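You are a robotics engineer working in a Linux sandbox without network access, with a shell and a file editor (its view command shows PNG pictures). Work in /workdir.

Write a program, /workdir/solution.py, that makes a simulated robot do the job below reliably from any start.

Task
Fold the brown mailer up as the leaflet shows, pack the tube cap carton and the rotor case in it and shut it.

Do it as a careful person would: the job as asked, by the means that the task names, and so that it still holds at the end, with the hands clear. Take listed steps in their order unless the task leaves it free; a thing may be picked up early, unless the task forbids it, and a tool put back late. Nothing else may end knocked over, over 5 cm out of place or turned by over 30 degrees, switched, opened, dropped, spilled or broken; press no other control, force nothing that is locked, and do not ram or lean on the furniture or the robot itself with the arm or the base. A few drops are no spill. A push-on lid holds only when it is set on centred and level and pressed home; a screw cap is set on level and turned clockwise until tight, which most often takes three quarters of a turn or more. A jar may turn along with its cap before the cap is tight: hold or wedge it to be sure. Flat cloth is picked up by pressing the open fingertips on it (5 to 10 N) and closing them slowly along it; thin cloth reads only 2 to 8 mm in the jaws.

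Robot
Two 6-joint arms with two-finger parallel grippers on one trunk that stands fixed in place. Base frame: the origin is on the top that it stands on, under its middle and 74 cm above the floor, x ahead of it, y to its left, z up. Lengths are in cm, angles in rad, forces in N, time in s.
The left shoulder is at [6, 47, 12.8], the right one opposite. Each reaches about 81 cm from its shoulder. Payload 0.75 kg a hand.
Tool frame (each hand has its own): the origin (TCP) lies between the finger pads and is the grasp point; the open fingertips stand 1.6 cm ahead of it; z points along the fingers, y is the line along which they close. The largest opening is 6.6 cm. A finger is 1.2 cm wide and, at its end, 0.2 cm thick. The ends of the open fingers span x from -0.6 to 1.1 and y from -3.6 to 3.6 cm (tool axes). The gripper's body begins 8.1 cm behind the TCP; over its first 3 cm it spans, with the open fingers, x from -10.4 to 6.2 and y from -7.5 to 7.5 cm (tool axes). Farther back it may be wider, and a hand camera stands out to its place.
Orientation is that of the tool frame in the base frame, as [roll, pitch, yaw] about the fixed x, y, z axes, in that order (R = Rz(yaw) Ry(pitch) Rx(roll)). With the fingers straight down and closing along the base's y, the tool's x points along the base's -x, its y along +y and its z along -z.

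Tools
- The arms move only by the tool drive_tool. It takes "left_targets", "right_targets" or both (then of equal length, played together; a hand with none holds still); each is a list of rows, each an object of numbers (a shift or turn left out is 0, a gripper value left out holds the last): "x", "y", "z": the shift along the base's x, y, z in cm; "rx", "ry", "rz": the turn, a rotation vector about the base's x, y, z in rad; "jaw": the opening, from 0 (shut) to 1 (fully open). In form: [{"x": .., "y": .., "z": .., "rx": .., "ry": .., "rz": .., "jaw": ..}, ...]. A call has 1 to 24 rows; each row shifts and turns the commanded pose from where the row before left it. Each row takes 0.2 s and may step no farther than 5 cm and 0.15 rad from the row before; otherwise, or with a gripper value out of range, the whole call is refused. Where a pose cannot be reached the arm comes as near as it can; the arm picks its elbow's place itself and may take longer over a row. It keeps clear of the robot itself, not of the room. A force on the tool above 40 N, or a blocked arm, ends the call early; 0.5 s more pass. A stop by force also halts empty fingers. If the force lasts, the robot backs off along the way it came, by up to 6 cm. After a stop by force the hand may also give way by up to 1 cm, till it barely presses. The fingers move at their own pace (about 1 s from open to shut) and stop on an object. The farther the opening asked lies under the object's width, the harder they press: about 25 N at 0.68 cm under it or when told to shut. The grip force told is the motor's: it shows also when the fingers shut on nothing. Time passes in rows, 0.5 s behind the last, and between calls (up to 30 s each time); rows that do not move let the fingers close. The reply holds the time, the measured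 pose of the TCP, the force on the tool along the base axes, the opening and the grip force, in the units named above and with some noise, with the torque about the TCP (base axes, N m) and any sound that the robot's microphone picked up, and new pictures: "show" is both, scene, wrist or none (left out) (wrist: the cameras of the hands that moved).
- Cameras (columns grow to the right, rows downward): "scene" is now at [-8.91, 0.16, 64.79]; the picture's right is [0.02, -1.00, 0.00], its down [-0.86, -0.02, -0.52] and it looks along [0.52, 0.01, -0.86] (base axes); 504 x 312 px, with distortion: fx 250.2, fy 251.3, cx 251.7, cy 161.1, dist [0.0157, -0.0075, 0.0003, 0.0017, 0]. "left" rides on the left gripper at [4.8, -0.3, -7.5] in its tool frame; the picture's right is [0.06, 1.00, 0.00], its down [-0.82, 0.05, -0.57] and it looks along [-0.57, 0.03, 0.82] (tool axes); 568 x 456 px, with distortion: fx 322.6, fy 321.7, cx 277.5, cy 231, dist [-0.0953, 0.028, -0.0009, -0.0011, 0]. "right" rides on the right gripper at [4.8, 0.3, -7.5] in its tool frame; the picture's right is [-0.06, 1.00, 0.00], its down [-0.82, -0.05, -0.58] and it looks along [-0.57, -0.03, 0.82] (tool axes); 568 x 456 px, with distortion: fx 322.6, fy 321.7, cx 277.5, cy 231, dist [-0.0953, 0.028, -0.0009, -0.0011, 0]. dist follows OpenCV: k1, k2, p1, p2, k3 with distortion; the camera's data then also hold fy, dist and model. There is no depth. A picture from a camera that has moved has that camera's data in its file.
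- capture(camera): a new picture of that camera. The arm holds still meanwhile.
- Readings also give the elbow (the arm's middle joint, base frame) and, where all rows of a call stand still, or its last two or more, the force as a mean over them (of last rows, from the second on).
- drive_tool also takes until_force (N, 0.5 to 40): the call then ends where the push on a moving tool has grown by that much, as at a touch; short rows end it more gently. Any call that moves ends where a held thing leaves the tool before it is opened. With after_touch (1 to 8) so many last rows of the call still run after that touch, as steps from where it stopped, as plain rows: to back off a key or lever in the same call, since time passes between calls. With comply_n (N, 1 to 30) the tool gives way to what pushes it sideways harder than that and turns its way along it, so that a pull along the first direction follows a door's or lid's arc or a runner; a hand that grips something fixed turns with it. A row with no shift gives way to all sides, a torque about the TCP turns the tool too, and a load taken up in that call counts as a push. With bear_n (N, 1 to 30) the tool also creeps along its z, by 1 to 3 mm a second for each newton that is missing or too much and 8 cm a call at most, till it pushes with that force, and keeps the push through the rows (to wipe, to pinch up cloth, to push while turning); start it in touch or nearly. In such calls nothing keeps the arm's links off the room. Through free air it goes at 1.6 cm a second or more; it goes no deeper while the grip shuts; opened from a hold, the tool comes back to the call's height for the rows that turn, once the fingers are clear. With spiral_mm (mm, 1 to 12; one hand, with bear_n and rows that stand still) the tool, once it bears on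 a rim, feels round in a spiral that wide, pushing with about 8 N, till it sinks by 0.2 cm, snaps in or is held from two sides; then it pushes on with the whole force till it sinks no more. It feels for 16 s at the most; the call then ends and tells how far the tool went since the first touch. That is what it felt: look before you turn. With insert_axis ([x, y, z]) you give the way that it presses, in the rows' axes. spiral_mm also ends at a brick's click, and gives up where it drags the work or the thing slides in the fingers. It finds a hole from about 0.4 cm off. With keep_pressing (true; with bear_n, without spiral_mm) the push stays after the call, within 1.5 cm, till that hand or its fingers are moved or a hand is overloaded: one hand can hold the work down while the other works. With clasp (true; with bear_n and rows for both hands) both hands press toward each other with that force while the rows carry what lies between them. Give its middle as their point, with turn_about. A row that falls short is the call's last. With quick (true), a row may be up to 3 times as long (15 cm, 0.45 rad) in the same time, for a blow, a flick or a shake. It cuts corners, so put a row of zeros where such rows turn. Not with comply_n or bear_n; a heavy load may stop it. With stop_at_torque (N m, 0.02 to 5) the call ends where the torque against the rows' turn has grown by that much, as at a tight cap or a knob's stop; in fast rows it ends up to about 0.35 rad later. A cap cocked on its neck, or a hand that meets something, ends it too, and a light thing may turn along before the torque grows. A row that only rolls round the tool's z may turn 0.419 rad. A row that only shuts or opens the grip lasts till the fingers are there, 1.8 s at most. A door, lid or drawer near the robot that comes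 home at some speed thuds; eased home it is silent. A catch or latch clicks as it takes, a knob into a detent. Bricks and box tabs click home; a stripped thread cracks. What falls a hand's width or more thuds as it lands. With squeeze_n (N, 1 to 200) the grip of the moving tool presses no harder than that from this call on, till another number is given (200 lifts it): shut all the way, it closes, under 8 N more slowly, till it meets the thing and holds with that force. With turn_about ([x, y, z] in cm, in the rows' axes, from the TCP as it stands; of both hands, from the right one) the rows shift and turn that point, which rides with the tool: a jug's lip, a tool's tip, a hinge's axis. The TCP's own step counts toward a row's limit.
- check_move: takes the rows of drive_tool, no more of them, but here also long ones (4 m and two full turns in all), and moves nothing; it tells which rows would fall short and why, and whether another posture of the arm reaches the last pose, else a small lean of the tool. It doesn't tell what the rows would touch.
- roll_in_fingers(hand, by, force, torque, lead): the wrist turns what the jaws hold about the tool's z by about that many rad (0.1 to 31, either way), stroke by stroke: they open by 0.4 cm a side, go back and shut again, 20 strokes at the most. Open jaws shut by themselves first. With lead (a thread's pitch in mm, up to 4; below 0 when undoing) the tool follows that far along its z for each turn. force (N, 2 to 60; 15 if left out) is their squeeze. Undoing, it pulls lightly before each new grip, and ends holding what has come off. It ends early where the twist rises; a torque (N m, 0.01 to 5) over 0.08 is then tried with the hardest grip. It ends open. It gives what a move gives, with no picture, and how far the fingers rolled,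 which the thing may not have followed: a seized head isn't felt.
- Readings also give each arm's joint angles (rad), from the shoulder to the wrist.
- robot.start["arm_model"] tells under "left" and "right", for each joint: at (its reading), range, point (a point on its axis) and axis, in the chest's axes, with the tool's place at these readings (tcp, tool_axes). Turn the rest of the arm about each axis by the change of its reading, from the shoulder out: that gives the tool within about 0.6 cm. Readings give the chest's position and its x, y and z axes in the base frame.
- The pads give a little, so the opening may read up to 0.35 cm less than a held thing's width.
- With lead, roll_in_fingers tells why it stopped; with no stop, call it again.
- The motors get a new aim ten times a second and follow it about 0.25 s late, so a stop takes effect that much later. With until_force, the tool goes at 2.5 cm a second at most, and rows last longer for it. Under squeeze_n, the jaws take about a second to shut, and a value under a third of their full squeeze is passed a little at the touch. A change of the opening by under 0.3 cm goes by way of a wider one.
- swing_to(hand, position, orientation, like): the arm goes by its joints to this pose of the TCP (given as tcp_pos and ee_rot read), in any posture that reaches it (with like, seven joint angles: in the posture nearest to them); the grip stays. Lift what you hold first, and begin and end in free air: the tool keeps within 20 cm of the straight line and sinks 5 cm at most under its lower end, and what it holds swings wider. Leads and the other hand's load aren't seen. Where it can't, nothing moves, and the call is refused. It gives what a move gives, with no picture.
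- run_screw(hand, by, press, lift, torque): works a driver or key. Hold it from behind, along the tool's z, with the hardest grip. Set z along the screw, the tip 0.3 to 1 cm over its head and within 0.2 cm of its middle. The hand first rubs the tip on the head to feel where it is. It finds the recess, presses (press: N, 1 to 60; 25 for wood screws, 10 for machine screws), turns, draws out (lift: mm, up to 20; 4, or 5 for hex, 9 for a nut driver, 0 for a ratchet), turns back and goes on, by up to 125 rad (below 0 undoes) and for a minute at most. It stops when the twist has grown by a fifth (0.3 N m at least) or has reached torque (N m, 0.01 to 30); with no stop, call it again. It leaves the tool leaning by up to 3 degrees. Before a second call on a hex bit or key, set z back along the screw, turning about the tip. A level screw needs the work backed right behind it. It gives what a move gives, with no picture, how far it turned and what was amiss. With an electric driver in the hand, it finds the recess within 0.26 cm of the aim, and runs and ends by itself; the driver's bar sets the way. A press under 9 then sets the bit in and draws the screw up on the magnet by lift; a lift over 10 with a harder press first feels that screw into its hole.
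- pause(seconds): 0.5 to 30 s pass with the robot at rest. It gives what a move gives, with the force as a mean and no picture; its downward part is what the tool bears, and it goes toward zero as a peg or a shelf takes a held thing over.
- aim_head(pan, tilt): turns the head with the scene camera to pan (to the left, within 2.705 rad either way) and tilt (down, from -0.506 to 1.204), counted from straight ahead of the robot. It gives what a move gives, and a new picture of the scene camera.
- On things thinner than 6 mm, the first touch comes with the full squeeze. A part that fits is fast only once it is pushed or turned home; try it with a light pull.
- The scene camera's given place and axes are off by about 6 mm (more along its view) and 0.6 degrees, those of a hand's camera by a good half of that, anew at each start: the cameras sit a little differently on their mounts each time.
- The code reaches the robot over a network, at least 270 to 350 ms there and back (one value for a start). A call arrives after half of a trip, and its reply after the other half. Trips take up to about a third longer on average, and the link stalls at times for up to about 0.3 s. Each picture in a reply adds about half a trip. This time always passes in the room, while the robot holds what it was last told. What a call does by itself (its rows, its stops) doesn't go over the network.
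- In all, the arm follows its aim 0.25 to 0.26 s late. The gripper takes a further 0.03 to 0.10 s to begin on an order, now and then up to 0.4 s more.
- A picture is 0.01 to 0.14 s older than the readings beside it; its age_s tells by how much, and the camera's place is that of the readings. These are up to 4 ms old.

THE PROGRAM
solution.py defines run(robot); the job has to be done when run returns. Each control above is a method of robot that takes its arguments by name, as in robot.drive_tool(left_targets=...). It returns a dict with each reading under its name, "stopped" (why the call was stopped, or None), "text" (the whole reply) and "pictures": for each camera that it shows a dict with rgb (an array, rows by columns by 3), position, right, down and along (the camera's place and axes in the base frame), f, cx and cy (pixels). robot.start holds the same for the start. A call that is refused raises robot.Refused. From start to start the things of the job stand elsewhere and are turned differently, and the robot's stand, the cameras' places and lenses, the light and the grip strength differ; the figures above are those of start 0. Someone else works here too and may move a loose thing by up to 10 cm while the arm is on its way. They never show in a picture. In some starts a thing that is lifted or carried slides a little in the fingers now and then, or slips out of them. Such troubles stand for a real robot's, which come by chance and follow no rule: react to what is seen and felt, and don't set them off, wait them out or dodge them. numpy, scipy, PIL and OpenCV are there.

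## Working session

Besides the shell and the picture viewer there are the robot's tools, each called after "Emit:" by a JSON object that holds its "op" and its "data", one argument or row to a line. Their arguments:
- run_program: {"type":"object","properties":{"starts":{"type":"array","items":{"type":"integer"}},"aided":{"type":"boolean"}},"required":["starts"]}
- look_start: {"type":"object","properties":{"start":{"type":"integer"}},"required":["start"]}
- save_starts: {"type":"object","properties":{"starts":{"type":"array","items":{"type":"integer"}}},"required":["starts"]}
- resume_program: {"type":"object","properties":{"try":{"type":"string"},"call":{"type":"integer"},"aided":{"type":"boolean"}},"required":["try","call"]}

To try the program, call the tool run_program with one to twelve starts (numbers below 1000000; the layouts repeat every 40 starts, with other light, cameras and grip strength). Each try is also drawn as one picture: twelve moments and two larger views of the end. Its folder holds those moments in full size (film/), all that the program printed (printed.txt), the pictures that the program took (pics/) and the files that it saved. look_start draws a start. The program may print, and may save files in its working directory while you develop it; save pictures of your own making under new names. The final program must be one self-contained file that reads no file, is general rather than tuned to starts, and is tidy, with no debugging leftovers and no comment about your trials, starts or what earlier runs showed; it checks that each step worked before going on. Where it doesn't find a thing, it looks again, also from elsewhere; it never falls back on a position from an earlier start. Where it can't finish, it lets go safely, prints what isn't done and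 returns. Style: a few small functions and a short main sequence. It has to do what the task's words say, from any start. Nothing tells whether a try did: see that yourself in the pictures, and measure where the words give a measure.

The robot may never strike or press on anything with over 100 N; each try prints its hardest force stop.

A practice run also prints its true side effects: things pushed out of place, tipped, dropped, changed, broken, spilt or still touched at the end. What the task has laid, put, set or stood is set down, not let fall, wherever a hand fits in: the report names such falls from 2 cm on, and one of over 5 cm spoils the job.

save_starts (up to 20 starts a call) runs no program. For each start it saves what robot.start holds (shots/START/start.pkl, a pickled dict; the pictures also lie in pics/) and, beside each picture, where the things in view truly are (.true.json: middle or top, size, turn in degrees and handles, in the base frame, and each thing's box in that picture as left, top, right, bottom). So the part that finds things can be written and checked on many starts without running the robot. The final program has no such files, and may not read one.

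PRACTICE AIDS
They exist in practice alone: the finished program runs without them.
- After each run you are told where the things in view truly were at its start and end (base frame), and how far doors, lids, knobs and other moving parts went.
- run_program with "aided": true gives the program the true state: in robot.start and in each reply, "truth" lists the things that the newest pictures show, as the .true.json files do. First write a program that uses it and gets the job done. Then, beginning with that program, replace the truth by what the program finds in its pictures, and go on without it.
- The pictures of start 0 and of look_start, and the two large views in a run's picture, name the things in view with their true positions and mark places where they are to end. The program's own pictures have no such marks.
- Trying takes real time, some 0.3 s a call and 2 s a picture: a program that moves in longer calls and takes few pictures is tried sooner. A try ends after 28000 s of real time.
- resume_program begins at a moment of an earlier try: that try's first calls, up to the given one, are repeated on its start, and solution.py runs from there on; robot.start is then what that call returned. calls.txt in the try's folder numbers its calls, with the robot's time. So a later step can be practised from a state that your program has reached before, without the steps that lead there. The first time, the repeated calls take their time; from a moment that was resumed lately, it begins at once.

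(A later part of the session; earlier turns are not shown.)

Emit:
{"op": "run_program", "data": {
  "starts": [41,42,79,72,44,43,46,48,50,51,52,53],
  "aided": true
}}

```text
start 41: the program ran to its end; ended at 1017 s after 326 calls; force stops 0; side effects: none; picture: runs/082_start41/film.png
truly, at the start (base frame, cm): brown mailer middle [18.4, 4.6, 0.2], turned 88.0 degrees; tube cap carton middle [19.8, 34.9, 0.9], turned -60.0 degrees; brown mailer inside top [18.0, 4.6, 0.3], turned 88.0 degrees; rotor case middle [26.2, -25.6, 0.9], turned -13.0 degrees; brown mailer left front ear middle [26.0, -5.9, 0.2], turned to -0.0 degrees (shut 90.0, open 0.0); brown mailer front wall middle [26.5, 4.3, 0.2], turned to 0.0 degrees (shut 90.0, open 0.0); brown mailer left outer wall middle [18.0, -6.7, 0.2], turned to -0.0 degrees (shut 90.0, open 0.0); brown mailer left wall top middle [17.9, -10.0, 0.2], turned to -0.0 degrees (shut 90.0, open 0.0); brown mailer left inner wall middle [17.8, -13.1, 0.2], turned to -0.0 degrees (shut 90.0, open 0.0); brown mailer right front ear middle [26.7, 14.6, 0.2], turned to -0.0 degrees (shut 90.0, open 0.0); brown mailer right inner wall middle [19.1, 22.4, 0.2], turned to -0.0 degrees (shut 90.0, open 0.0); brown mailer right wall top middle [18.9, 19.2, 0.2], turned to -0.0 degrees (shut 90.0, open 0.0); brown mailer right outer wall middle [18.8, 15.9, 0.2], turned to -0.0 degrees (shut 90.0, open 0.0); brown mailer left back ear middle [10.1, -5.3, 0.2], turned to 0.0 degrees (shut 90.0, open 0.0); brown mailer back wall middle [10.3, 4.9, 0.2], turned to -0.0 degrees (shut 90.0, open 0.0); brown mailer right back ear middle [10.8, 15.1, 0.2], turned to 0.0 degrees (shut 90.0, open 0.0)
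truly, at the end (base frame, cm): brown mailer left wall top middle [25.8, -8.9, 6.1], turned to 82.5 degrees (shut 90.0, open 0.0); brown mailer right wall top middle [25.7, 7.2, 6.0], turned to 95.0 degrees (shut 90.0, open 0.0); brown mailer left outer wall middle [25.8, -9.2, 3.1], turned to 89.6 degrees (shut 90.0, open 0.0); brown mailer left lid wing middle [25.7, -8.1, 3.7], turned to 89.0 degrees (shut 90.0, open 0.0); brown mailer left inner wall middle [25.8, -8.5, 3.3], turned to 96.7 degrees (shut 90.0, open 0.0); brown mailer right outer wall middle [25.7, 7.5, 3.1], turned to 89.5 degrees (shut 90.0, open 0.0); brown mailer right lid wing middle [25.6, 6.3, 3.7], turned to 90.3 degrees (shut 90.0, open 0.0); brown mailer right inner wall middle [25.7, 6.8, 3.1], turned to 84.3 degrees (shut 90.0, open 0.0); brown mailer lid middle [25.7, -0.9, 5.8], turned to 91.2 degrees (shut 90.0, open 0.0); brown mailer front wall middle [31.0, -0.8, 3.1], turned to 89.1 degrees (shut 90.0, open 0.0); brown mailer tuck flap middle [30.7, -0.8, 3.0], turned to 88.4 degrees (shut 90.0, open 0.0); brown mailer back wall middle [20.7, -0.9, 3.1], turned to 91.3 degrees (shut 90.0, open 0.0)
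truly, parts that move: brown mailer left front ear turns from 90 (shut) to 0 (open) degrees: -0 at the start, -1.6 to 144.1 on the way, 89.4 at the end; brown mailer front wall turns from 90 (shut) to 0 (open) degrees: 0 at the start, 0 to 125.6 on the way, 89.1 at the end; brown mailer left outer wall turns from 90 (shut) to 0 (open) degrees: -0 at the start, -1.3 to 90.4 on the way, 89.6 at the end; brown mailer left wall top turns from 90 (shut) to 0 (open) degrees: -0 at the start, -1.6 to 91.8 on the way, 82.5 at the end; brown mailer left inner wall turns from 90 (shut) to 0 (open) degrees: -0 at the start, -0 to 99.4 on the way, 96.7 at the end; brown mailer right front ear turns from 90 (shut) to 0 (open) degrees: -0 at the start, -2.5 to 139.5 on the way, 89.9 at the end; brown mailer right inner wall turns from 90 (shut) to 0 (open) degrees: -0 at the start, -0 to 109.8 on the way, 84.3 at the end; brown mailer right wall top turns from 90 (shut) to 0 (open) degrees: -0 at the start, -2.1 to 99.4 on the way, 95 at the end

start 42: the program ran to its end; ended at 271 s after 93 calls; force stops 0; side effects: none; picture: runs/082_start42/film.png
truly, at the start (base frame, cm): brown mailer middle [22.2, -1.8, 0.2], turned 88.0 degrees; tube cap carton middle [18.8, 25.7, 0.9], turned 65.0 degrees; brown mailer inside top [21.8, -1.8, 0.3], turned 88.0 degrees; rotor case middle [32.5, -26.9, 0.9], turned -149.0 degrees; brown mailer right front ear middle [30.6, 8.1, 0.2], turned to -0.0 degrees (shut 90.0, open 0.0); brown mailer left front ear middle [29.8, -12.3, 0.2], turned to -0.0 degrees (shut 90.0, open 0.0); brown mailer left wall top middle [21.6, -16.4, 0.2], turned to -0.0 degrees (shut 90.0, open 0.0); brown mailer left inner wall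 middle [21.5, -19.6, 0.2], turned to -0.0 degrees (shut 90.0, open 0.0); brown mailer right wall top middle [22.8, 12.8, 0.2], turned to -0.0 degrees (shut 90.0, open 0.0); brown mailer right inner wall middle [22.9, 16.0, 0.2], turned to -0.0 degrees (shut 90.0, open 0.0); brown mailer left outer wall middle [21.8, -13.1, 0.2], turned to -0.0 degrees (shut 90.0, open 0.0); brown mailer right outer wall middle [22.7, 9.5, 0.2], turned to -0.0 degrees (shut 90.0, open 0.0); brown mailer front wall middle [30.3, -2.1, 0.2], turned to 0.0 degrees (shut 90.0, open 0.0); brown mailer left back ear middle [13.9, -11.7, 0.2], turned to 0.0 degrees (shut 90.0, open 0.0); brown mailer right back ear middle [14.7, 8.8, 0.2], turned to 0.0 degrees (shut 90.0, open 0.0); brown mailer back wall middle [14.1, -1.5, 0.2], turned to -0.0 degrees (shut 90.0, open 0.0)
truly, at the end (base frame, cm): brown mailer middle [22.2, -1.8, 0.2], turned 88.0 degrees; tube cap carton middle [19.5, 29.4, 0.9], turned 0.0 degrees; brown mailer inside top [21.8, -1.8, 0.3], turned 88.0 degrees; rotor case middle [26.4, -30.9, 0.9], turned -180.0 degrees; brown mailer left inner wall middle [21.5, -19.6, 0.2], turned to -0.0 degrees (shut 90.0, open 0.0); brown mailer left wall top middle [21.6, -16.4, 0.2], turned to -0.0 degrees (shut 90.0, open 0.0); brown mailer left front ear middle [29.8, -12.3, 0.2], turned to -0.0 degrees (shut 90.0, open 0.0); brown mailer right inner wall middle [22.9, 16.0, 0.2], turned to -0.0 degrees (shut 90.0, open 0.0); brown mailer left outer wall middle [21.8, -13.1, 0.2], turned to -0.0 degrees (shut 90.0, open 0.0); brown mailer right wall top middle [22.8, 12.8, 0.2], turned to -0.0 degrees (shut 90.0, open 0.0); brown mailer right front ear middle [30.6, 8.1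, 0.2], turned to -0.0 degrees (shut 90.0, open 0.0); brown mailer right outer wall middle [22.7, 9.5, 0.2], turned to -0.0 degrees (shut 90.0, open 0.0); brown mailer left back ear middle [13.9, -11.7, 0.2], turned to 0.0 degrees (shut 90.0, open 0.0); brown mailer front wall middle [30.3, -2.1, 0.2], turned to 0.0 degrees (shut 90.0, open 0.0); brown mailer right back ear middle [14.7, 8.8, 0.2], turned to 0.0 degrees (shut 90.0, open 0.0); brown mailer back wall middle [14.1, -1.5, 0.2], turned to -0.0 degrees (shut 90.0, open 0.0)
truly, parts that move: brown mailer right front ear turns from 90 (shut) to 0 (open) degrees: -0 at the start, -0 to -0 on the way, -0 at the end; brown mailer left front ear turns from 90 (shut) to 0 (open) degrees: -0 at the start, -0 to -0 on the way, -0 at the end; brown mailer left wall top turns from 90 (shut) to 0 (open) degrees: -0 at the start, -0 to -0 on the way, -0 at the end; brown mailer left inner wall turns from 90 (shut) to 0 (open) degrees: -0 at the start, -0 to -0 on the way, -0 at the end; brown mailer right wall top turns from 90 (shut) to 0 (open) degrees: -0 at the start, -0 to -0 on the way, -0 at the end; brown mailer right inner wall turns from 90 (shut) to 0 (open) degrees: -0 at the start, -0 to -0 on the way, -0 at the end; brown mailer left outer wall turns from 90 (shut) to 0 (open) degrees: -0 at the start, -0 to -0 on the way, -0 at the end; brown mailer right outer wall turns from 90 (shut) to 0 (open) degrees: -0 at the start, -0 to -0 on the way, -0 at the end

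start 79: the program ran to its end; ended at 1042 s after 339 calls; force stops 0; side effects: none; picture: runs/082_start79/film.png
truly, at the start (base frame, cm): brown mailer middle [16.6, -3.5, 0.2], turned 121.0 degrees; tube cap carton middle [19.4, 28.0, 0.9], turned 27.0 degrees; brown mailer inside top [16.3, -3.7, 0.3], turned 121.0 degrees; rotor case middle [15.0, -29.4, 0.9], turned -67.0 degrees; brown mailer front wall middle [23.5, 0.7, 0.2], turned to 0.0 degrees (shut 90.0, open 0.0); brown mailer left inner wall middle [25.9, -18.7, 0.2], turned to -0.0 degrees (shut 90.0, open 0.0); brown mailer right front ear middle [18.1, 9.4, 0.2], turned to -0.0 degrees (shut 90.0, open 0.0); brown mailer left wall top middle [24.2, -16.0, 0.2], turned to -0.0 degrees (shut 90.0, open 0.0); brown mailer left outer wall middle [22.5, -13.2, 0.2], turned to -0.0 degrees (shut 90.0, open 0.0); brown mailer left front ear middle [28.8, -8.1, 0.2], turned to -0.0 degrees (shut 90.0, open 0.0); brown mailer left back ear middle [15.2, -16.4, 0.2], turned to 0.0 degrees (shut 90.0, open 0.0); brown mailer right outer wall middle [10.8, 6.1, 0.2], turned to -0.0 degrees (shut 90.0, open 0.0); brown mailer right wall top middle [9.1, 9.0, 0.2], turned to -0.0 degrees (shut 90.0, open 0.0); brown mailer right inner wall middle [7.4, 11.7, 0.2], turned to -0.0 degrees (shut 90.0, open 0.0); brown mailer left lid wing middle [7.8, -19.8, 0.2], turned to 0.0 degrees (shut 90.0, open 0.0); brown mailer back wall middle [9.7, -7.7, 0.2], turned to -0.0 degrees (shut 90.0, open 0.0)
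truly, at the end (base frame, cm): brown mailer left wall top middle [26.4, -8.8, 6.1], turned to 80.8 degrees (shut 90.0, open 0.0); brown mailer right wall top middle [26.4, 7.2, 6.0], turned to 95.0 degrees (shut 90.0, open 0.0); brown mailer left outer wall middle [26.4, -9.2, 3.1], turned to 89.6 degrees (shut 90.0, open 0.0); brown mailer left lid wing middle [26.3, -8.0, 3.7], turned to 89.9 degrees (shut 90.0, open 0.0); brown mailer left inner wall middle [26.4, -8.4, 3.3], turned to 98.4 degrees (shut 90.0, open 0.0); brown mailer right outer wall middle [26.4, 7.6, 3.1], turned to 89.5 degrees (shut 90.0, open 0.0); brown mailer right lid wing middle [26.3, 6.4, 3.7], turned to 89.4 degrees (shut 90.0, open 0.0); brown mailer right inner wall middle [26.4, 6.8, 3.1], turned to 84.3 degrees (shut 90.0, open 0.0); brown mailer lid middle [26.3, -0.8, 5.8], turned to 91.1 degrees (shut 90.0, open 0.0); brown mailer front wall middle [31.6, -0.8, 3.1], turned to 89.1 degrees (shut 90.0, open 0.0); brown mailer tuck flap middle [31.3, -0.8, 3.0], turned to 88.4 degrees (shut 90.0, open 0.0); brown mailer back wall middle [21.3, -0.8, 3.1], turned to 91.3 degrees (shut 90.0, open 0.0)
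truly, parts that move: brown mailer front wall turns from 90 (shut) to 0 (open) degrees: 0 at the start, 0 to 124.1 on the way, 89.1 at the end; brown mailer left inner wall turns from 90 (shut) to 0 (open) degrees: -0 at the start, -0 to 110.3 on the way, 98.4 at the end; brown mailer right front ear turns from 90 (shut) to 0 (open) degrees: -0 at the start, -2.2 to 145.4 on the way, 89.6 at the end; brown mailer left wall top turns from 90 (shut) to 0 (open) degrees: -0 at the start, -1.9 to 96.6 on the way, 80.8 at the end; brown mailer left outer wall turns from 90 (shut) to 0 (open) degrees: -0 at the start, -0.3 to 90.4 on the way, 89.6 at the end; brown mailer left front ear turns from 90 (shut) to 0 (open) degrees: -0 at the start, -1.2 to 144.9 on the way, 89.4 at the end; brown mailer left back ear turns from 90 (shut) to 0 (open) degrees: 0 at the start, -5.5 to 144.5 on the way, 89.4 at the end; brown mailer right outer wall turns from 90 (shut) to 0 (open) degrees: -0 at the start, -0.2 to 90.4 on the way, 89.5 at the end

start 72: the program ran to its end; ended at 1086 s after 365 calls; force stops 0; side effects: none; picture: runs/082_start72/film.png
truly, at the start (base frame, cm): brown mailer middle [16.1, 1.9, 0.2], turned 64.0 degrees; tube cap carton middle [17.7, 32.0, 0.9], turned 79.0 degrees; brown mailer inside top [15.8, 2.1, 0.3], turned 64.0 degrees; rotor case middle [20.7, -35.1, 0.9], turned -106.0 degrees; brown mailer front wall middle [23.4, -1.6, 0.2], turned to 0.0 degrees (shut 90.0, open 0.0); brown mailer left front ear middle [18.8, -10.8, 0.2], turned to -0.0 degrees (shut 90.0, open 0.0); brown mailer right front ear middle [27.7, 7.7, 0.2], turned to -0.0 degrees (shut 90.0, open 0.0); brown mailer right inner wall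 middle [23.9, 17.9, 0.2], turned to -0.0 degrees (shut 90.0, open 0.0); brown mailer right wall top middle [22.5, 15.1, 0.2], turned to -0.0 degrees (shut 90.0, open 0.0); brown mailer right outer wall middle [21.1, 12.1, 0.2], turned to -0.0 degrees (shut 90.0, open 0.0); brown mailer left outer wall middle [11.2, -8.2, 0.2], turned to -0.0 degrees (shut 90.0, open 0.0); brown mailer left wall top middle [9.8, -11.2, 0.2], turned to -0.0 degrees (shut 90.0, open 0.0); brown mailer right back ear middle [13.4, 14.6, 0.2], turned to 0.0 degrees (shut 90.0, open 0.0); brown mailer left inner wall middle [8.4, -14.1, 0.2], turned to -0.0 degrees (shut 90.0, open 0.0); brown mailer back wall middle [8.8, 5.5, 0.2], turned to -0.0 degrees (shut 90.0, open 0.0); brown mailer left back ear middle [4.5, -3.8, 0.2], turned to 0.0 degrees (shut 90.0, open 0.0)
truly, at the end (base frame, cm): brown mailer left wall top middle [28.1, -8.8, 6.1], turned to 85.5 degrees (shut 90.0, open 0.0); brown mailer right wall top middle [27.7, 7.2, 6.0], turned to 95.0 degrees (shut 90.0, open 0.0); brown mailer left outer wall middle [28.2, -9.2, 3.1], turned to 89.5 degrees (shut 90.0, open 0.0); brown mailer left lid wing middle [28.0, -7.9, 3.7], turned to 92.8 degrees (shut 90.0, open 0.0); brown mailer left inner wall middle [28.1, -8.4, 3.2], turned to 93.8 degrees (shut 90.0, open 0.0); brown mailer right outer wall middle [27.7, 7.5, 3.1], turned to 89.5 degrees (shut 90.0, open 0.0); brown mailer right lid wing middle [27.6, 6.4, 3.7], turned to 90.8 degrees (shut 90.0, open 0.0); brown mailer right inner wall middle [27.7, 6.8, 3.1], turned to 84.2 degrees (shut 90.0, open 0.0); brown mailer lid middle [27.9, -0.8, 5.8], turned to 91.1 degrees (shut 90.0, open 0.0); brown mailer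 tuck flap middle [32.8, -0.7, 3.0], turned to 88.4 degrees (shut 90.0, open 0.0); brown mailer front wall middle [33.1, -0.7, 3.1], turned to 89.1 degrees (shut 90.0, open 0.0); brown mailer back wall middle [22.8, -1.0, 3.1], turned to 91.3 degrees (shut 90.0, open 0.0)
truly, parts that move: brown mailer front wall turns from 90 (shut) to 0 (open) degrees: 0 at the start, 0 to 121.6 on the way, 89.1 at the end; brown mailer left front ear turns from 90 (shut) to 0 (open) degrees: -0 at the start, -0 to 143.5 on the way, 89.4 at the end; brown mailer right front ear turns from 90 (shut) to 0 (open) degrees: -0 at the start, -1.4 to 145 on the way, 89.8 at the end; brown mailer right inner wall turns from 90 (shut) to 0 (open) degrees: -0 at the start, -0 to 97.5 on the way, 84.2 at the end; brown mailer right wall top turns from 90 (shut) to 0 (open) degrees: -0 at the start, -2.3 to 100.4 on the way, 95 at the end; brown mailer right outer wall turns from 90 (shut) to 0 (open) degrees: -0 at the start, -0.2 to 90.5 on the way, 89.5 at the end; brown mailer left outer wall turns from 90 (shut) to 0 (open) degrees: -0 at the start, -2 to 90.5 on the way, 89.5 at the end; brown mailer left wall top turns from 90 (shut) to 0 (open) degrees: -0 at the start, -2.7 to 96.9 on the way, 85.5 at the end

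start 44: the program ran to its end; ended at 1056 s after 337 calls; force stops 0; side effects: none; picture: runs/082_start44/film.png
truly, at the start (base frame, cm): brown mailer middle [23.6, 5.7, 0.2], turned 69.0 degrees; tube cap carton middle [23.2, 37.9, 0.9], turned 106.0 degrees; brown mailer inside top [23.2, 5.8, 0.3], turned 69.0 degrees; rotor case middle [13.9, -31.7, 0.9], turned 147.0 degrees; brown mailer left front ear middle [27.4, -6.7, 0.2], turned to -0.0 degrees (shut 90.0, open 0.0); brown mailer front wall middle [31.2, 2.8, 0.2], turned to 0.0 degrees (shut 90.0, open 0.0); brown mailer right inner wall middle [29.9, 22.3, 0.2], turned to -0.0 degrees (shut 90.0, open 0.0); brown mailer right wall top middle [28.8, 19.3, 0.2], turned to -0.0 degrees (shut 90.0, open 0.0); brown mailer left outer wall middle [19.6, -4.9, 0.2], turned to -0.0 degrees (shut 90.0, open 0.0); brown mailer left wall top middle [18.4, -8.0, 0.2], turned to -0.0 degrees (shut 90.0, open 0.0); brown mailer right outer wall middle [27.6, 16.2, 0.2], turned to -0.0 degrees (shut 90.0, open 0.0); brown mailer right front ear middle [34.7, 12.4, 0.2], turned to -0.0 degrees (shut 90.0, open 0.0); brown mailer left inner wall middle [17.3, -11.0, 0.2], turned to -0.0 degrees (shut 90.0, open 0.0); brown mailer right back ear middle [19.8, 18.1, 0.2], turned to 0.0 degrees (shut 90.0, open 0.0); brown mailer left back ear middle [12.5, -1.1, 0.2], turned to 0.0 degrees (shut 90.0, open 0.0); brown mailer back wall middle [16.0, 8.5, 0.2], turned to -0.0 degrees (shut 90.0, open 0.0)
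truly, at the end (base frame, cm): brown mailer left wall top middle [26.2, -8.1, 6.1], turned to 82.6 degrees (shut 90.0, open 0.0); brown mailer right wall top middle [25.4, 7.9, 6.0], turned to 95.0 degrees (shut 90.0, open 0.0); brown mailer right outer wall middle [25.4, 8.3, 3.1], turned to 89.5 degrees (shut 90.0, open 0.0); brown mailer left outer wall middle [26.2, -8.4, 3.1], turned to 89.6 degrees (shut 90.0, open 0.0); brown mailer right lid wing middle [25.3, 7.1, 3.7], turned to 90.1 degrees (shut 90.0, open 0.0); brown mailer left inner wall middle [26.1, -7.7, 3.3], turned to 96.7 degrees (shut 90.0, open 0.0); brown mailer left lid wing middle [26.0, -7.2, 3.7], turned to 90.7 degrees (shut 90.0, open 0.0); brown mailer right inner wall middle [25.4, 7.6, 3.1], turned to 84.3 degrees (shut 90.0, open 0.0); brown mailer lid middle [25.8, -0.1, 5.8], turned to 91.3 degrees (shut 90.0, open 0.0); brown mailer front wall middle [31.0, 0.2, 3.1], turned to 89.1 degrees (shut 90.0, open 0.0); brown mailer tuck flap middle [30.7, 0.2, 3.0], turned to 88.3 degrees (shut 90.0, open 0.0); brown mailer back wall middle [20.7, -0.3, 3.1], turned to 91.3 degrees (shut 90.0, open 0.0)
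truly, parts that move: brown mailer left front ear turns from 90 (shut) to 0 (open) degrees: -0 at the start, -1.5 to 145.6 on the way, 89.4 at the end; brown mailer front wall turns from 90 (shut) to 0 (open) degrees: 0 at the start, 0 to 125.4 on the way, 89.1 at the end; brown mailer right inner wall turns from 90 (shut) to 0 (open) degrees: -0 at the start, -0 to 99 on the way, 84.3 at the end; brown mailer right wall top turns from 90 (shut) to 0 (open) degrees: -0 at the start, -1 to 98.2 on the way, 95 at the end; brown mailer left outer wall turns from 90 (shut) to 0 (open) degrees: -0 at the start, -1.6 to 90.4 on the way, 89.6 at the end; brown mailer left wall top turns from 90 (shut) to 0 (open) degrees: -0 at the start, -0.9 to 99.8 on the way, 82.6 at the end; brown mailer right outer wall turns from 90 (shut) to 0 (open) degrees: -0 at the start, -0.2 to 90.4 on the way, 89.5 at the end; brown mailer right front ear turns from 90 (shut) to 0 (open) degrees: -0 at the start, -0.9 to 145 on the way, 89.4 at the end

start 43: the program ran to its end; ended at 1025 s after 334 calls; force stops 1, the hardest at 40 N; side effects: none; picture: runs/082_start43/film.png
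truly, at the start (base frame, cm): brown mailer middle [13.5, -1.0, 0.2], turned 103.0 degrees; tube cap carton middle [11.0, 30.9, 0.9], turned -15.0 degrees; brown mailer inside top [13.1, -1.0, 0.3], turned 103.0 degrees; rotor case middle [3.5, -23.1, 0.9], turned -10.0 degrees; brown mailer left front ear middle [23.5, -9.2, 0.2], turned to -0.0 degrees (shut 90.0, open 0.0); brown mailer front wall middle [21.4, 0.8, 0.2], turned to 0.0 degrees (shut 90.0, open 0.0); brown mailer left wall top middle [16.7, -15.2, 0.2], turned to -0.0 degrees (shut 90.0, open 0.0); brown mailer left outer wall middle [16.0, -12.0, 0.2], turned to -0.0 degrees (shut 90.0, open 0.0); brown mailer left inner wall middle [17.4, -18.3, 0.2], turned to -0.0 degrees (shut 90.0, open 0.0); brown mailer right front ear middle [19.0, 10.8, 0.2], turned to -0.0 degrees (shut 90.0, open 0.0); brown mailer right inner wall middle [9.6, 16.4, 0.2], turned to -0.0 degrees (shut 90.0, open 0.0); brown mailer right wall top middle [10.3, 13.3, 0.2], turned to -0.0 degrees (shut 90.0, open 0.0); brown mailer left back ear middle [8.0, -12.7, 0.2], turned to 0.0 degrees (shut 90.0, open 0.0); brown mailer right outer wall middle [11.0, 10.1, 0.2], turned to -0.0 degrees (shut 90.0, open 0.0); brown mailer back wall middle [5.6, -2.7, 0.2], turned to -0.0 degrees (shut 90.0, open 0.0); brown mailer left lid wing middle [-0.1, -13.6, 0.2], turned to 0.0 degrees (shut 90.0, open 0.0)
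truly, at the end (base frame, cm): brown mailer left wall top middle [26.4, -8.5, 6.1], turned to 84.5 degrees (shut 90.0, open 0.0); brown mailer right wall top middle [26.4, 7.5, 6.0], turned to 95.0 degrees (shut 90.0, open 0.0); brown mailer left outer wall middle [26.4, -8.8, 3.1], turned to 89.5 degrees (shut 90.0, open 0.0); brown mailer left lid wing middle [26.3, -7.7, 3.7], turned to 90.0 degrees (shut 90.0, open 0.0); brown mailer left inner wall middle [26.4, -8.1, 3.3], turned to 94.8 degrees (shut 90.0, open 0.0); brown mailer right outer wall middle [26.4, 7.9, 3.1], turned to 89.5 degrees (shut 90.0, open 0.0); brown mailer right lid wing middle [26.3, 6.6, 3.7], turned to 91.8 degrees (shut 90.0, open 0.0); brown mailer right inner wall middle [26.4, 7.1, 3.1], turned to 84.3 degrees (shut 90.0, open 0.0); brown mailer lid middle [26.4, -0.5, 5.8], turned to 91.2 degrees (shut 90.0, open 0.0); brown mailer front wall middle [31.6, -0.5, 3.1], turned to 89.1 degrees (shut 90.0, open 0.0); brown mailer tuck flap middle [31.3, -0.5, 3.0], turned to 88.3 degrees (shut 90.0, open 0.0); brown mailer back wall middle [21.3, -0.5, 3.1], turned to 91.3 degrees (shut 90.0, open 0.0)
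truly, parts that move: brown mailer left front ear turns from 90 (shut) to 0 (open) degrees: -0 at the start, -0.6 to 146.5 on the way, 89.4 at the end; brown mailer front wall turns from 90 (shut) to 0 (open) degrees: 0 at the start, 0 to 124.5 on the way, 89.1 at the end; brown mailer left wall top turns from 90 (shut) to 0 (open) degrees: -0 at the start, -2.3 to 97.6 on the way, 84.5 at the end; brown mailer left outer wall turns from 90 (shut) to 0 (open) degrees: -0 at the start, -0.6 to 90.4 on the way, 89.5 at the end; brown mailer left inner wall turns from 90 (shut) to 0 (open) degrees: -0 at the start, -0 to 105.2 on the way, 94.8 at the end; brown mailer right front ear turns from 90 (shut) to 0 (open) degrees: -0 at the start, -0.6 to 145.9 on the way, 89.5 at the end; brown mailer right inner wall turns from 90 (shut) to 0 (open) degrees: -0 at the start, -0 to 110.4 on the way, 84.3 at the end; brown mailer right wall top turns from 90 (shut) to 0 (open) degrees: -0 at the start, -0.5 to 98.8 on the way, 95 at the end

start 46: the program ran to its end; ended at 1045 s after 343 calls; force stops 0; side effects: none; picture: runs/082_start46/film.png
truly, at the start (base frame, cm): brown mailer middle [24.6, 4.0, 0.2], turned 75.0 degrees; tube cap carton middle [1.7, 22.1, 0.9], turned 12.0 degrees; brown mailer inside top [24.2, 4.1, 0.3], turned 75.0 degrees; rotor case middle [27.3, -23.2, 0.9], turned -112.0 degrees; brown mailer left front ear middle [29.6, -8.0, 0.2], turned to -0.0 degrees (shut 90.0, open 0.0); brown mailer left outer wall middle [21.6, -6.9, 0.2], turned to -0.0 degrees (shut 90.0, open 0.0); brown mailer left wall top middle [20.8, -10.1, 0.2], turned to -0.0 degrees (shut 90.0, open 0.0); brown mailer front wall middle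 [32.4, 1.9, 0.2], turned to 0.0 degrees (shut 90.0, open 0.0); brown mailer left inner wall middle [19.9, -13.1, 0.2], turned to -0.0 degrees (shut 90.0, open 0.0); brown mailer left back ear middle [14.2, -3.8, 0.2], turned to 0.0 degrees (shut 90.0, open 0.0); brown mailer back wall middle [16.8, 6.2, 0.2], turned to -0.0 degrees (shut 90.0, open 0.0); brown mailer right inner wall middle [29.3, 21.2, 0.2], turned to -0.0 degrees (shut 90.0, open 0.0); brown mailer right wall top middle [28.5, 18.1, 0.2], turned to -0.0 degrees (shut 90.0, open 0.0); brown mailer right outer wall middle [27.6, 14.9, 0.2], turned to -0.0 degrees (shut 90.0, open 0.0); brown mailer right front ear middle [35.0, 11.8, 0.2], turned to -0.0 degrees (shut 90.0, open 0.0); brown mailer right back ear middle [19.6, 16.0, 0.2], turned to 0.0 degrees (shut 90.0, open 0.0)
truly, at the end (base frame, cm): brown mailer left wall top middle [26.1, -9.0, 6.1], turned to 82.4 degrees (shut 90.0, open 0.0); brown mailer right wall top middle [25.1, 7.0, 6.0], turned to 94.3 degrees (shut 90.0, open 0.0); brown mailer left outer wall middle [26.1, -9.3, 3.1], turned to 89.6 degrees (shut 90.0, open 0.0); brown mailer left lid wing middle [26.0, -8.1, 3.7], turned to 90.2 degrees (shut 90.0, open 0.0); brown mailer left inner wall middle [26.1, -8.6, 3.3], turned to 96.8 degrees (shut 90.0, open 0.0); brown mailer right outer wall middle [25.1, 7.4, 3.1], turned to 89.6 degrees (shut 90.0, open 0.0); brown mailer right lid wing middle [25.0, 6.2, 3.7], turned to 89.6 degrees (shut 90.0, open 0.0); brown mailer right inner wall middle [25.1, 6.7, 3.1], turned to 85.0 degrees (shut 90.0, open 0.0); brown mailer lid middle [25.6, -1.0, 5.8], turned to 91.3 degrees (shut 90.0, open 0.0); brown mailer front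 wall middle [30.8, -0.6, 3.1], turned to 89.1 degrees (shut 90.0, open 0.0); brown mailer tuck flap middle [30.5, -0.6, 3.0], turned to 88.3 degrees (shut 90.0, open 0.0); brown mailer back wall middle [20.5, -1.3, 3.1], turned to 91.3 degrees (shut 90.0, open 0.0)
truly, parts that move: brown mailer left front ear turns from 90 (shut) to 0 (open) degrees: -0 at the start, -0.1 to 145 on the way, 89.4 at the end; brown mailer left outer wall turns from 90 (shut) to 0 (open) degrees: -0 at the start, -0.5 to 90.4 on the way, 89.6 at the end; brown mailer left wall top turns from 90 (shut) to 0 (open) degrees: -0 at the start, -3 to 98.7 on the way, 82.4 at the end; brown mailer front wall turns from 90 (shut) to 0 (open) degrees: 0 at the start, 0 to 123.2 on the way, 89.1 at the end; brown mailer left inner wall turns from 90 (shut) to 0 (open) degrees: -0 at the start, -0 to 109.3 on the way, 96.8 at the end; brown mailer left back ear turns from 90 (shut) to 0 (open) degrees: 0 at the start, -5.5 to 146.3 on the way, 89.4 at the end; brown mailer back wall turns from 90 (shut) to 0 (open) degrees: -0 at the start, -0.1 to 91.3 on the way, 91.3 at the end; brown mailer right inner wall turns from 90 (shut) to 0 (open) degrees: -0 at the start, -0 to 99.1 on the way, 85 at the end

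start 48: the program ran to its end; ended at 1006 s after 330 calls; force stops 0; side effects: none; picture: runs/082_start48/film.png
truly, at the start (base frame, cm): brown mailer middle [15.4, 2.5, 0.2], turned 126.0 degrees; tube cap carton middle [13.7, 34.7, 0.9], turned -112.0 degrees; brown mailer inside top [15.1, 2.3, 0.3], turned 126.0 degrees; rotor case middle [14.6, -25.7, 0.9], turned -44.0 degrees; brown mailer left front ear middle [27.9, -1.1, 0.2], turned to -0.0 degrees (shut 90.0, open 0.0); brown mailer left wall top middle [23.9, -9.3, 0.2], turned to -0.0 degrees (shut 90.0, open 0.0); brown mailer left inner wall middle [25.8, -11.9, 0.2], turned to -0.0 degrees (shut 90.0, open 0.0); brown mailer left outer wall middle [22.0, -6.6, 0.2], turned to -0.0 degrees (shut 90.0, open 0.0); brown mailer left back ear middle [15.0, -10.4, 0.2], turned to 0.0 degrees (shut 90.0, open 0.0); brown mailer front wall middle [22.0, 7.2, 0.2], turned to 0.0 degrees (shut 90.0, open 0.0); brown mailer back wall middle [8.8, -2.2, 0.2], turned to -0.0 degrees (shut 90.0, open 0.0); brown mailer left lid wing middle [7.8, -14.4, 0.2], turned to 0.0 degrees (shut 90.0, open 0.0); brown mailer right front ear middle [15.9, 15.5, 0.2], turned to -0.0 degrees (shut 90.0, open 0.0); brown mailer lid middle [2.4, -6.8, 0.2], turned to -0.0 degrees (shut 90.0, open 0.0); brown mailer right outer wall middle [8.8, 11.7, 0.2], turned to -0.0 degrees (shut 90.0, open 0.0); brown mailer right back ear middle [3.0, 6.2, 0.2], turned to 0.0 degrees (shut 90.0, open 0.0)
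truly, at the end (base frame, cm): brown mailer left wall top middle [25.6, -8.2, 6.1], turned to 81.7 degrees (shut 90.0, open 0.0); brown mailer right wall top middle [25.6, 7.8, 6.0], turned to 95.0 degrees (shut 90.0, open 0.0); brown mailer left outer wall middle [25.6, -8.5, 3.1], turned to 89.6 degrees (shut 90.0, open 0.0); brown mailer left inner wall middle [25.6, -7.8, 3.3], turned to 97.5 degrees (shut 90.0, open 0.0); brown mailer left lid wing middle [25.5, -7.3, 3.7], turned to 92.0 degrees (shut 90.0, open 0.0); brown mailer right outer wall middle [25.6, 8.2, 3.1], turned to 89.5 degrees (shut 90.0, open 0.0); brown mailer right lid wing middle [25.5, 6.9, 3.7], turned to 92.3 degrees (shut 90.0, open 0.0); brown mailer right inner wall middle [25.6, 7.5, 3.1], turned to 84.3 degrees (shut 90.0, open 0.0); brown mailer lid middle [25.6, -0.2, 5.8], turned to 91.2 degrees (shut 90.0, open 0.0); brown mailer front wall middle [30.8, -0.2, 3.1], turned to 89.1 degrees (shut 90.0, open 0.0); brown mailer tuck flap middle [30.5, -0.2, 3.0], turned to 88.4 degrees (shut 90.0, open 0.0); brown mailer back wall middle [20.5, -0.2, 3.1], turned to 91.3 degrees (shut 90.0, open 0.0)
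truly, parts that move: brown mailer left front ear turns from 90 (shut) to 0 (open) degrees: -0 at the start, -1 to 145.8 on the way, 89.4 at the end; brown mailer left wall top turns from 90 (shut) to 0 (open) degrees: -0 at the start, -1.6 to 97.4 on the way, 81.7 at the end; brown mailer left inner wall turns from 90 (shut) to 0 (open) degrees: -0 at the start, -0 to 100.2 on the way, 97.5 at the end; brown mailer left outer wall turns from 90 (shut) to 0 (open) degrees: -0 at the start, -0.5 to 90.4 on the way, 89.6 at the end; brown mailer left back ear turns from 90 (shut) to 0 (open) degrees: 0 at the start, -4.6 to 144.8 on the way, 89.4 at the end; brown mailer front wall turns from 90 (shut) to 0 (open) degrees: 0 at the start, 0 to 124.1 on the way, 89.1 at the end; brown mailer back wall turns from 90 (shut) to 0 (open) degrees: -0 at the start, -0.1 to 91.3 on the way, 91.3 at the end; brown mailer left lid wing turns from 90 (shut) to 0 (open) degrees: 0 at the start, -5.1 to 172 on the way, 92 at the end

start 50: the program ran to its end; ended at 1025 s after 331 calls; force stops 1, the hardest at 42 N; side effects: none; picture: runs/082_start50/film.png
truly, at the start (base frame, cm): brown mailer middle [18.0, -0.1, 0.2], turned 111.0 degrees; tube cap carton middle [20.0, 29.5, 0.9], turned -12.0 degrees; brown mailer inside top [17.6, -0.3, 0.3], turned 111.0 degrees; rotor case middle [5.2, -26.1, 0.9], turned -104.0 degrees; brown mailer right front ear middle [21.7, 12.3, 0.2], turned to -0.0 degrees (shut 90.0, open 0.0); brown mailer front wall middle [25.5, 2.8, 0.2], turned to 0.0 degrees (shut 90.0, open 0.0); brown mailer left front ear middle [29.1, -6.9, 0.2], turned to -0.0 degrees (shut 90.0, open 0.0); brown mailer left inner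 wall middle [24.3, -16.7, 0.2], turned to -0.0 degrees (shut 90.0, open 0.0); brown mailer left wall top middle [23.2, -13.8, 0.2], turned to -0.0 degrees (shut 90.0, open 0.0); brown mailer left outer wall middle [22.0, -10.7, 0.2], turned to -0.0 degrees (shut 90.0, open 0.0); brown mailer right outer wall middle [13.9, 10.4, 0.2], turned to -0.0 degrees (shut 90.0, open 0.0); brown mailer right wall top middle [12.8, 13.5, 0.2], turned to -0.0 degrees (shut 90.0, open 0.0); brown mailer left back ear middle [14.2, -12.5, 0.2], turned to 0.0 degrees (shut 90.0, open 0.0); brown mailer right inner wall middle [11.6, 16.5, 0.2], turned to -0.0 degrees (shut 90.0, open 0.0); brown mailer back wall middle [10.4, -3.0, 0.2], turned to -0.0 degrees (shut 90.0, open 0.0); brown mailer right back ear middle [6.9, 6.6, 0.2], turned to 0.0 degrees (shut 90.0, open 0.0)
truly, at the end (base frame, cm): brown mailer left wall top middle [25.8, -8.5, 6.1], turned to 81.5 degrees (shut 90.0, open 0.0); brown mailer right wall top middle [26.4, 7.5, 6.0], turned to 94.7 degrees (shut 90.0, open 0.0); brown mailer left outer wall middle [25.8, -8.8, 3.1], turned to 89.6 degrees (shut 90.0, open 0.0); brown mailer right outer wall middle [26.4, 7.9, 3.1], turned to 89.6 degrees (shut 90.0, open 0.0); brown mailer left inner wall middle [25.9, -8.1, 3.3], turned to 97.7 degrees (shut 90.0, open 0.0); brown mailer left lid wing middle [25.8, -7.6, 3.7], turned to 91.1 degrees (shut 90.0, open 0.0); brown mailer right lid wing middle [26.3, 6.7, 3.7], turned to 91.0 degrees (shut 90.0, open 0.0); brown mailer right inner wall middle [26.4, 7.1, 3.1], turned to 84.6 degrees (shut 90.0, open 0.0); brown mailer lid middle [26.1, -0.5, 5.8], turned to 91.3 degrees (shut 90.0, open 0.0); brown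 mailer front wall middle [31.3, -0.7, 3.1], turned to 89.1 degrees (shut 90.0, open 0.0); brown mailer tuck flap middle [31.0, -0.7, 3.0], turned to 88.3 degrees (shut 90.0, open 0.0); brown mailer back wall middle [21.0, -0.3, 3.1], turned to 91.3 degrees (shut 90.0, open 0.0)
truly, parts that move: brown mailer right front ear turns from 90 (shut) to 0 (open) degrees: -0 at the start, -1 to 145 on the way, 89.4 at the end; brown mailer front wall turns from 90 (shut) to 0 (open) degrees: 0 at the start, 0 to 124.1 on the way, 89.1 at the end; brown mailer left front ear turns from 90 (shut) to 0 (open) degrees: -0 at the start, -0.5 to 142.9 on the way, 89.4 at the end; brown mailer left inner wall turns from 90 (shut) to 0 (open) degrees: -0 at the start, -0 to 99.9 on the way, 97.7 at the end; brown mailer left wall top turns from 90 (shut) to 0 (open) degrees: -0 at the start, -1.2 to 97.9 on the way, 81.5 at the end; brown mailer left outer wall turns from 90 (shut) to 0 (open) degrees: -0 at the start, -0.2 to 90.4 on the way, 89.6 at the end; brown mailer right outer wall turns from 90 (shut) to 0 (open) degrees: -0 at the start, -0.2 to 90.5 on the way, 89.6 at the end; brown mailer right wall top turns from 90 (shut) to 0 (open) degrees: -0 at the start, -2 to 94.9 on the way, 94.7 at the end

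start 51: the program ran to its end; ended at 1042 s after 343 calls; force stops 0; side effects: none; picture: runs/082_start51/film.png
truly, at the start (base frame, cm): brown mailer middle [19.7, 3.1, 0.2], turned 85.0 degrees; tube cap carton middle [13.9, 28.9, 0.9], turned 72.0 degrees; brown mailer inside top [19.3, 3.2, 0.3], turned 85.0 degrees; rotor case middle [11.4, -29.1, 0.9], turned -106.0 degrees; brown mailer left front ear middle [26.7, -7.8, 0.2], turned to -0.0 degrees (shut 90.0, open 0.0); brown mailer front wall middle [27.7, 2.4, 0.2], turned to 0.0 degrees (shut 90.0, open 0.0); brown mailer left outer wall middle [18.6, -8.1, 0.2], turned to -0.0 degrees (shut 90.0, open 0.0); brown mailer left wall top middle [18.3, -11.4, 0.2], turned to -0.0 degrees (shut 90.0, open 0.0); brown mailer left inner wall middle [18.0, -14.6, 0.2], turned to -0.0 degrees (shut 90.0, open 0.0); brown mailer right front ear middle [28.6, 12.6, 0.2], turned to -0.0 degrees (shut 90.0, open 0.0); brown mailer right wall top middle [21.1, 17.6, 0.2], turned to -0.0 degrees (shut 90.0, open 0.0); brown mailer right outer wall middle [20.8, 14.4, 0.2], turned to -0.0 degrees (shut 90.0, open 0.0); brown mailer right inner wall middle [21.4, 20.8, 0.2], turned to -0.0 degrees (shut 90.0, open 0.0); brown mailer left back ear middle [10.8, -6.3, 0.2], turned to 0.0 degrees (shut 90.0, open 0.0); brown mailer back wall middle [11.6, 3.9, 0.2], turned to -0.0 degrees (shut 90.0, open 0.0); brown mailer right back ear middle [12.8, 14.1, 0.2], turned to 0.0 degrees (shut 90.0, open 0.0)
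truly, at the end (base frame, cm): brown mailer left wall top middle [24.5, -9.0, 6.1], turned to 80.2 degrees (shut 90.0, open 0.0); brown mailer right wall top middle [24.8, 7.0, 6.0], turned to 94.9 degrees (shut 90.0, open 0.0); brown mailer left outer wall middle [24.5, -9.4, 3.1], turned to 89.6 degrees (shut 90.0, open 0.0); brown mailer left inner wall middle [24.5, -8.7, 3.3], turned to 99.0 degrees (shut 90.0, open 0.0); brown mailer left lid wing middle [24.4, -8.2, 3.7], turned to 91.4 degrees (shut 90.0, open 0.0); brown mailer right outer wall middle [24.8, 7.3, 3.1], turned to 89.6 degrees (shut 90.0, open 0.0); brown mailer right lid wing middle [24.7, 6.1, 3.7], turned to 91.1 degrees (shut 90.0, open 0.0); brown mailer right inner wall middle [24.8, 6.6, 3.1], turned to 84.4 degrees (shut 90.0, open 0.0); brown mailer lid middle [24.6, -1.0, 5.8], turned to 91.3 degrees (shut 90.0, open 0.0); brown mailer front wall middle [29.8, -1.1, 3.1], turned to 89.1 degrees (shut 90.0, open 0.0); brown mailer tuck flap middle [29.5, -1.1, 3.0], turned to 88.3 degrees (shut 90.0, open 0.0); brown mailer back wall middle [19.6, -0.9, 3.1], turned to 91.3 degrees (shut 90.0, open 0.0)
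truly, parts that move: brown mailer left front ear turns from 90 (shut) to 0 (open) degrees: -0 at the start, -0.1 to 145 on the way, 89.4 at the end; brown mailer front wall turns from 90 (shut) to 0 (open) degrees: 0 at the start, 0 to 118.2 on the way, 89.1 at the end; brown mailer left outer wall turns from 90 (shut) to 0 (open) degrees: -0 at the start, -1.2 to 90.4 on the way, 89.6 at the end; brown mailer left wall top turns from 90 (shut) to 0 (open) degrees: -0 at the start, -2.2 to 89 on the way, 80.2 at the end; brown mailer left inner wall turns from 90 (shut) to 0 (open) degrees: -0 at the start, -0 to 109.2 on the way, 99 at the end; brown mailer right front ear turns from 90 (shut) to 0 (open) degrees: -0 at the start, -0 to 143.8 on the way, 89.5 at the end; brown mailer right wall top turns from 90 (shut) to 0 (open) degrees: -0 at the start, -0.8 to 98.8 on the way, 94.9 at the end; brown mailer right outer wall turns from 90 (shut) to 0 (open) degrees: -0 at the start, -0.2 to 90.4 on the way, 89.6 at the end

start 52: the program ran to its end; ended at 1078 s after 358 calls; force stops 0; side effects: none; picture: runs/082_start52/film.png
truly, at the start (base frame, cm): brown mailer middle [17.2, -1.2, 0.2], turned 60.0 degrees; tube cap carton middle [16.7, 20.4, 0.9], turned 70.0 degrees; brown mailer inside top [16.9, -1.0, 0.3], turned 60.0 degrees; rotor case middle [21.9, -24.5, 0.9], turned -39.0 degrees; brown mailer right inner wall middle [26.1, 14.1, 0.2], turned to -0.0 degrees (shut 90.0, open 0.0); brown mailer right front ear middle [29.3, 3.6, 0.2], turned to -0.0 degrees (shut 90.0, open 0.0); brown mailer right wall top middle [24.5, 11.4, 0.2], turned to -0.0 degrees (shut 90.0, open 0.0); brown mailer right outer wall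 middle [22.9, 8.5, 0.2], turned to -0.0 degrees (shut 90.0, open 0.0); brown mailer front wall middle [24.2, -5.3, 0.2], turned to 0.0 degrees (shut 90.0, open 0.0); brown mailer left front ear middle [19.0, -14.1, 0.2], turned to -0.0 degrees (shut 90.0, open 0.0); brown mailer right back ear middle [15.5, 11.6, 0.2], turned to 0.0 degrees (shut 90.0, open 0.0); brown mailer left outer wall middle [11.6, -11.0, 0.2], turned to -0.0 degrees (shut 90.0, open 0.0); brown mailer left wall top middle [9.9, -13.9, 0.2], turned to -0.0 degrees (shut 90.0, open 0.0); brown mailer left inner wall middle [8.3, -16.6, 0.2], turned to -0.0 degrees (shut 90.0, open 0.0); brown mailer back wall middle [10.2, 2.8, 0.2], turned to -0.0 degrees (shut 90.0, open 0.0); brown mailer right lid wing middle [8.0, 14.9, 0.2], turned to 0.0 degrees (shut 90.0, open 0.0)
truly, at the end (base frame, cm): brown mailer right wall top middle [26.3, 7.9, 6.0], turned to 94.7 degrees (shut 90.0, open 0.0); brown mailer left wall top middle [25.9, -8.2, 6.1], turned to 81.5 degrees (shut 90.0, open 0.0); brown mailer right outer wall middle [26.3, 8.2, 3.1], turned to 89.6 degrees (shut 90.0, open 0.0); brown mailer right lid wing middle [26.2, 7.0, 3.7], turned to 90.6 degrees (shut 90.0, open 0.0); brown mailer right inner wall middle [26.3, 7.5, 3.1], turned to 84.5 degrees (shut 90.0, open 0.0); brown mailer left outer wall middle [25.9, -8.5, 3.1], turned to 89.6 degrees (shut 90.0, open 0.0); brown mailer left inner wall middle [25.9, -7.8, 3.3], turned to 97.7 degrees (shut 90.0, open 0.0); brown mailer left lid wing middle [25.8, -7.3, 3.7], turned to 90.1 degrees (shut 90.0, open 0.0); brown mailer lid middle [26.1, -0.1, 5.8], turned to 91.2 degrees (shut 90.0, open 0.0); brown mailer tuck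 flap middle [31.0, -0.3, 3.0], turned to 88.4 degrees (shut 90.0, open 0.0); brown mailer front wall middle [31.3, -0.3, 3.1], turned to 89.1 degrees (shut 90.0, open 0.0); brown mailer back wall middle [21.0, 0.0, 3.1], turned to 91.3 degrees (shut 90.0, open 0.0)
truly, parts that move: brown mailer right inner wall turns from 90 (shut) to 0 (open) degrees: -0 at the start, -0 to 108.6 on the way, 84.5 at the end; brown mailer right front ear turns from 90 (shut) to 0 (open) degrees: -0 at the start, -0 to 144.1 on the way, 89.5 at the end; brown mailer right wall top turns from 90 (shut) to 0 (open) degrees: -0 at the start, -0.3 to 100.4 on the way, 94.7 at the end; brown mailer right outer wall turns from 90 (shut) to 0 (open) degrees: -0 at the start, -0.2 to 90.5 on the way, 89.6 at the end; brown mailer front wall turns from 90 (shut) to 0 (open) degrees: 0 at the start, 0 to 117.4 on the way, 89.1 at the end; brown mailer left front ear turns from 90 (shut) to 0 (open) degrees: -0 at the start, -0.5 to 144.2 on the way, 89.4 at the end; brown mailer right back ear turns from 90 (shut) to 0 (open) degrees: 0 at the start, -4.1 to 146.1 on the way, 89.5 at the end; brown mailer left outer wall turns from 90 (shut) to 0 (open) degrees: -0 at the start, -1.5 to 90.4 on the way, 89.6 at the end

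start 53: the program ran to its end; ended at 1078 s after 356 calls; force stops 0; side effects: none; picture: runs/082_start53/film.png
truly, at the start (base frame, cm): brown mailer middle [14.1, -0.9, 0.2], turned 115.0 degrees; tube cap carton middle [14.9, 26.1, 0.9], turned 24.0 degrees; brown mailer inside top [13.8, -1.1, 0.3], turned 115.0 degrees; rotor case middle [5.2, -27.7, 0.9], turned -33.0 degrees; brown mailer left inner wall middle [21.5, -17.1, 0.2], turned to -0.0 degrees (shut 90.0, open 0.0); brown mailer front wall middle [21.4, 2.4, 0.2], turned to 0.0 degrees (shut 90.0, open 0.0); brown mailer right front ear middle [17.1, 11.7, 0.2], turned to -0.0 degrees (shut 90.0, open 0.0); brown mailer left wall top middle [20.2, -14.2, 0.2], turned to -0.0 degrees (shut 90.0, open 0.0); brown mailer left front ear middle [25.6, -6.9, 0.2], turned to -0.0 degrees (shut 90.0, open 0.0); brown mailer left outer wall middle [18.8, -11.2, 0.2], turned to -0.0 degrees (shut 90.0, open 0.0); brown mailer right outer wall middle [9.4, 9.4, 0.2], turned to -0.0 degrees (shut 90.0, open 0.0); brown mailer right wall top middle [8.0, 12.3, 0.2], turned to -0.0 degrees (shut 90.0, open 0.0); brown mailer right inner wall middle [6.7, 15.2, 0.2], turned to -0.0 degrees (shut 90.0, open 0.0); brown mailer left back ear middle [11.1, -13.5, 0.2], turned to 0.0 degrees (shut 90.0, open 0.0); brown mailer right back ear middle [2.6, 5.1, 0.2], turned to 0.0 degrees (shut 90.0, open 0.0); brown mailer back wall middle [6.7, -4.3, 0.2], turned to -0.0 degrees (shut 90.0, open 0.0)
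truly, at the end (base frame, cm): brown mailer left wall top middle [27.2, -8.4, 6.1], turned to 82.1 degrees (shut 90.0, open 0.0); brown mailer right wall top middle [26.4, 7.6, 6.0], turned to 94.3 degrees (shut 90.0, open 0.0); brown mailer left outer wall middle [27.2, -8.7, 3.1], turned to 89.6 degrees (shut 90.0, open 0.0); brown mailer left lid wing middle [27.0, -7.6, 3.7], turned to 89.9 degrees (shut 90.0, open 0.0); brown mailer left inner wall middle [27.2, -8.0, 3.3], turned to 97.1 degrees (shut 90.0, open 0.0); brown mailer right outer wall middle [26.4, 8.0, 3.1], turned to 89.5 degrees (shut 90.0, open 0.0); brown mailer right lid wing middle [26.4, 6.7, 3.7], turned to 91.7 degrees (shut 90.0, open 0.0); brown mailer right inner wall middle [26.4, 7.2, 3.1], turned to 84.9 degrees (shut 90.0, open 0.0); brown mailer lid middle [26.8, -0.4, 5.8], turned to 91.3 degrees (shut 90.0, open 0.0); brown mailer front wall middle [32.0, -0.1, 3.1], turned to 89.1 degrees (shut 90.0, open 0.0); brown mailer tuck flap middle [31.7, -0.2, 3.0], turned to 88.2 degrees (shut 90.0, open 0.0); brown mailer back wall middle [21.7, -0.6, 3.1], turned to 91.3 degrees (shut 90.0, open 0.0)
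truly, parts that move: brown mailer left inner wall turns from 90 (shut) to 0 (open) degrees: -0 at the start, -0 to 109.6 on the way, 97.1 at the end; brown mailer front wall turns from 90 (shut) to 0 (open) degrees: 0 at the start, 0 to 123.6 on the way, 89.1 at the end; brown mailer right front ear turns from 90 (shut) to 0 (open) degrees: -0 at the start, -0.6 to 146.6 on the way, 89.5 at the end; brown mailer left wall top turns from 90 (shut) to 0 (open) degrees: -0 at the start, -0.8 to 99.9 on the way, 82.1 at the end; brown mailer left front ear turns from 90 (shut) to 0 (open) degrees: -0 at the start, -1.9 to 145 on the way, 89.4 at the end; brown mailer left outer wall turns from 90 (shut) to 0 (open) degrees: -0 at the start, -2.1 to 90.4 on the way, 89.6 at the end; brown mailer right outer wall turns from 90 (shut) to 0 (open) degrees: -0 at the start, -0.2 to 90.4 on the way, 89.5 at the end; brown mailer right wall top turns from 90 (shut) to 0 (open) degrees: -0 at the start, -2.1 to 98.7 on the way, 94.3 at the end
```

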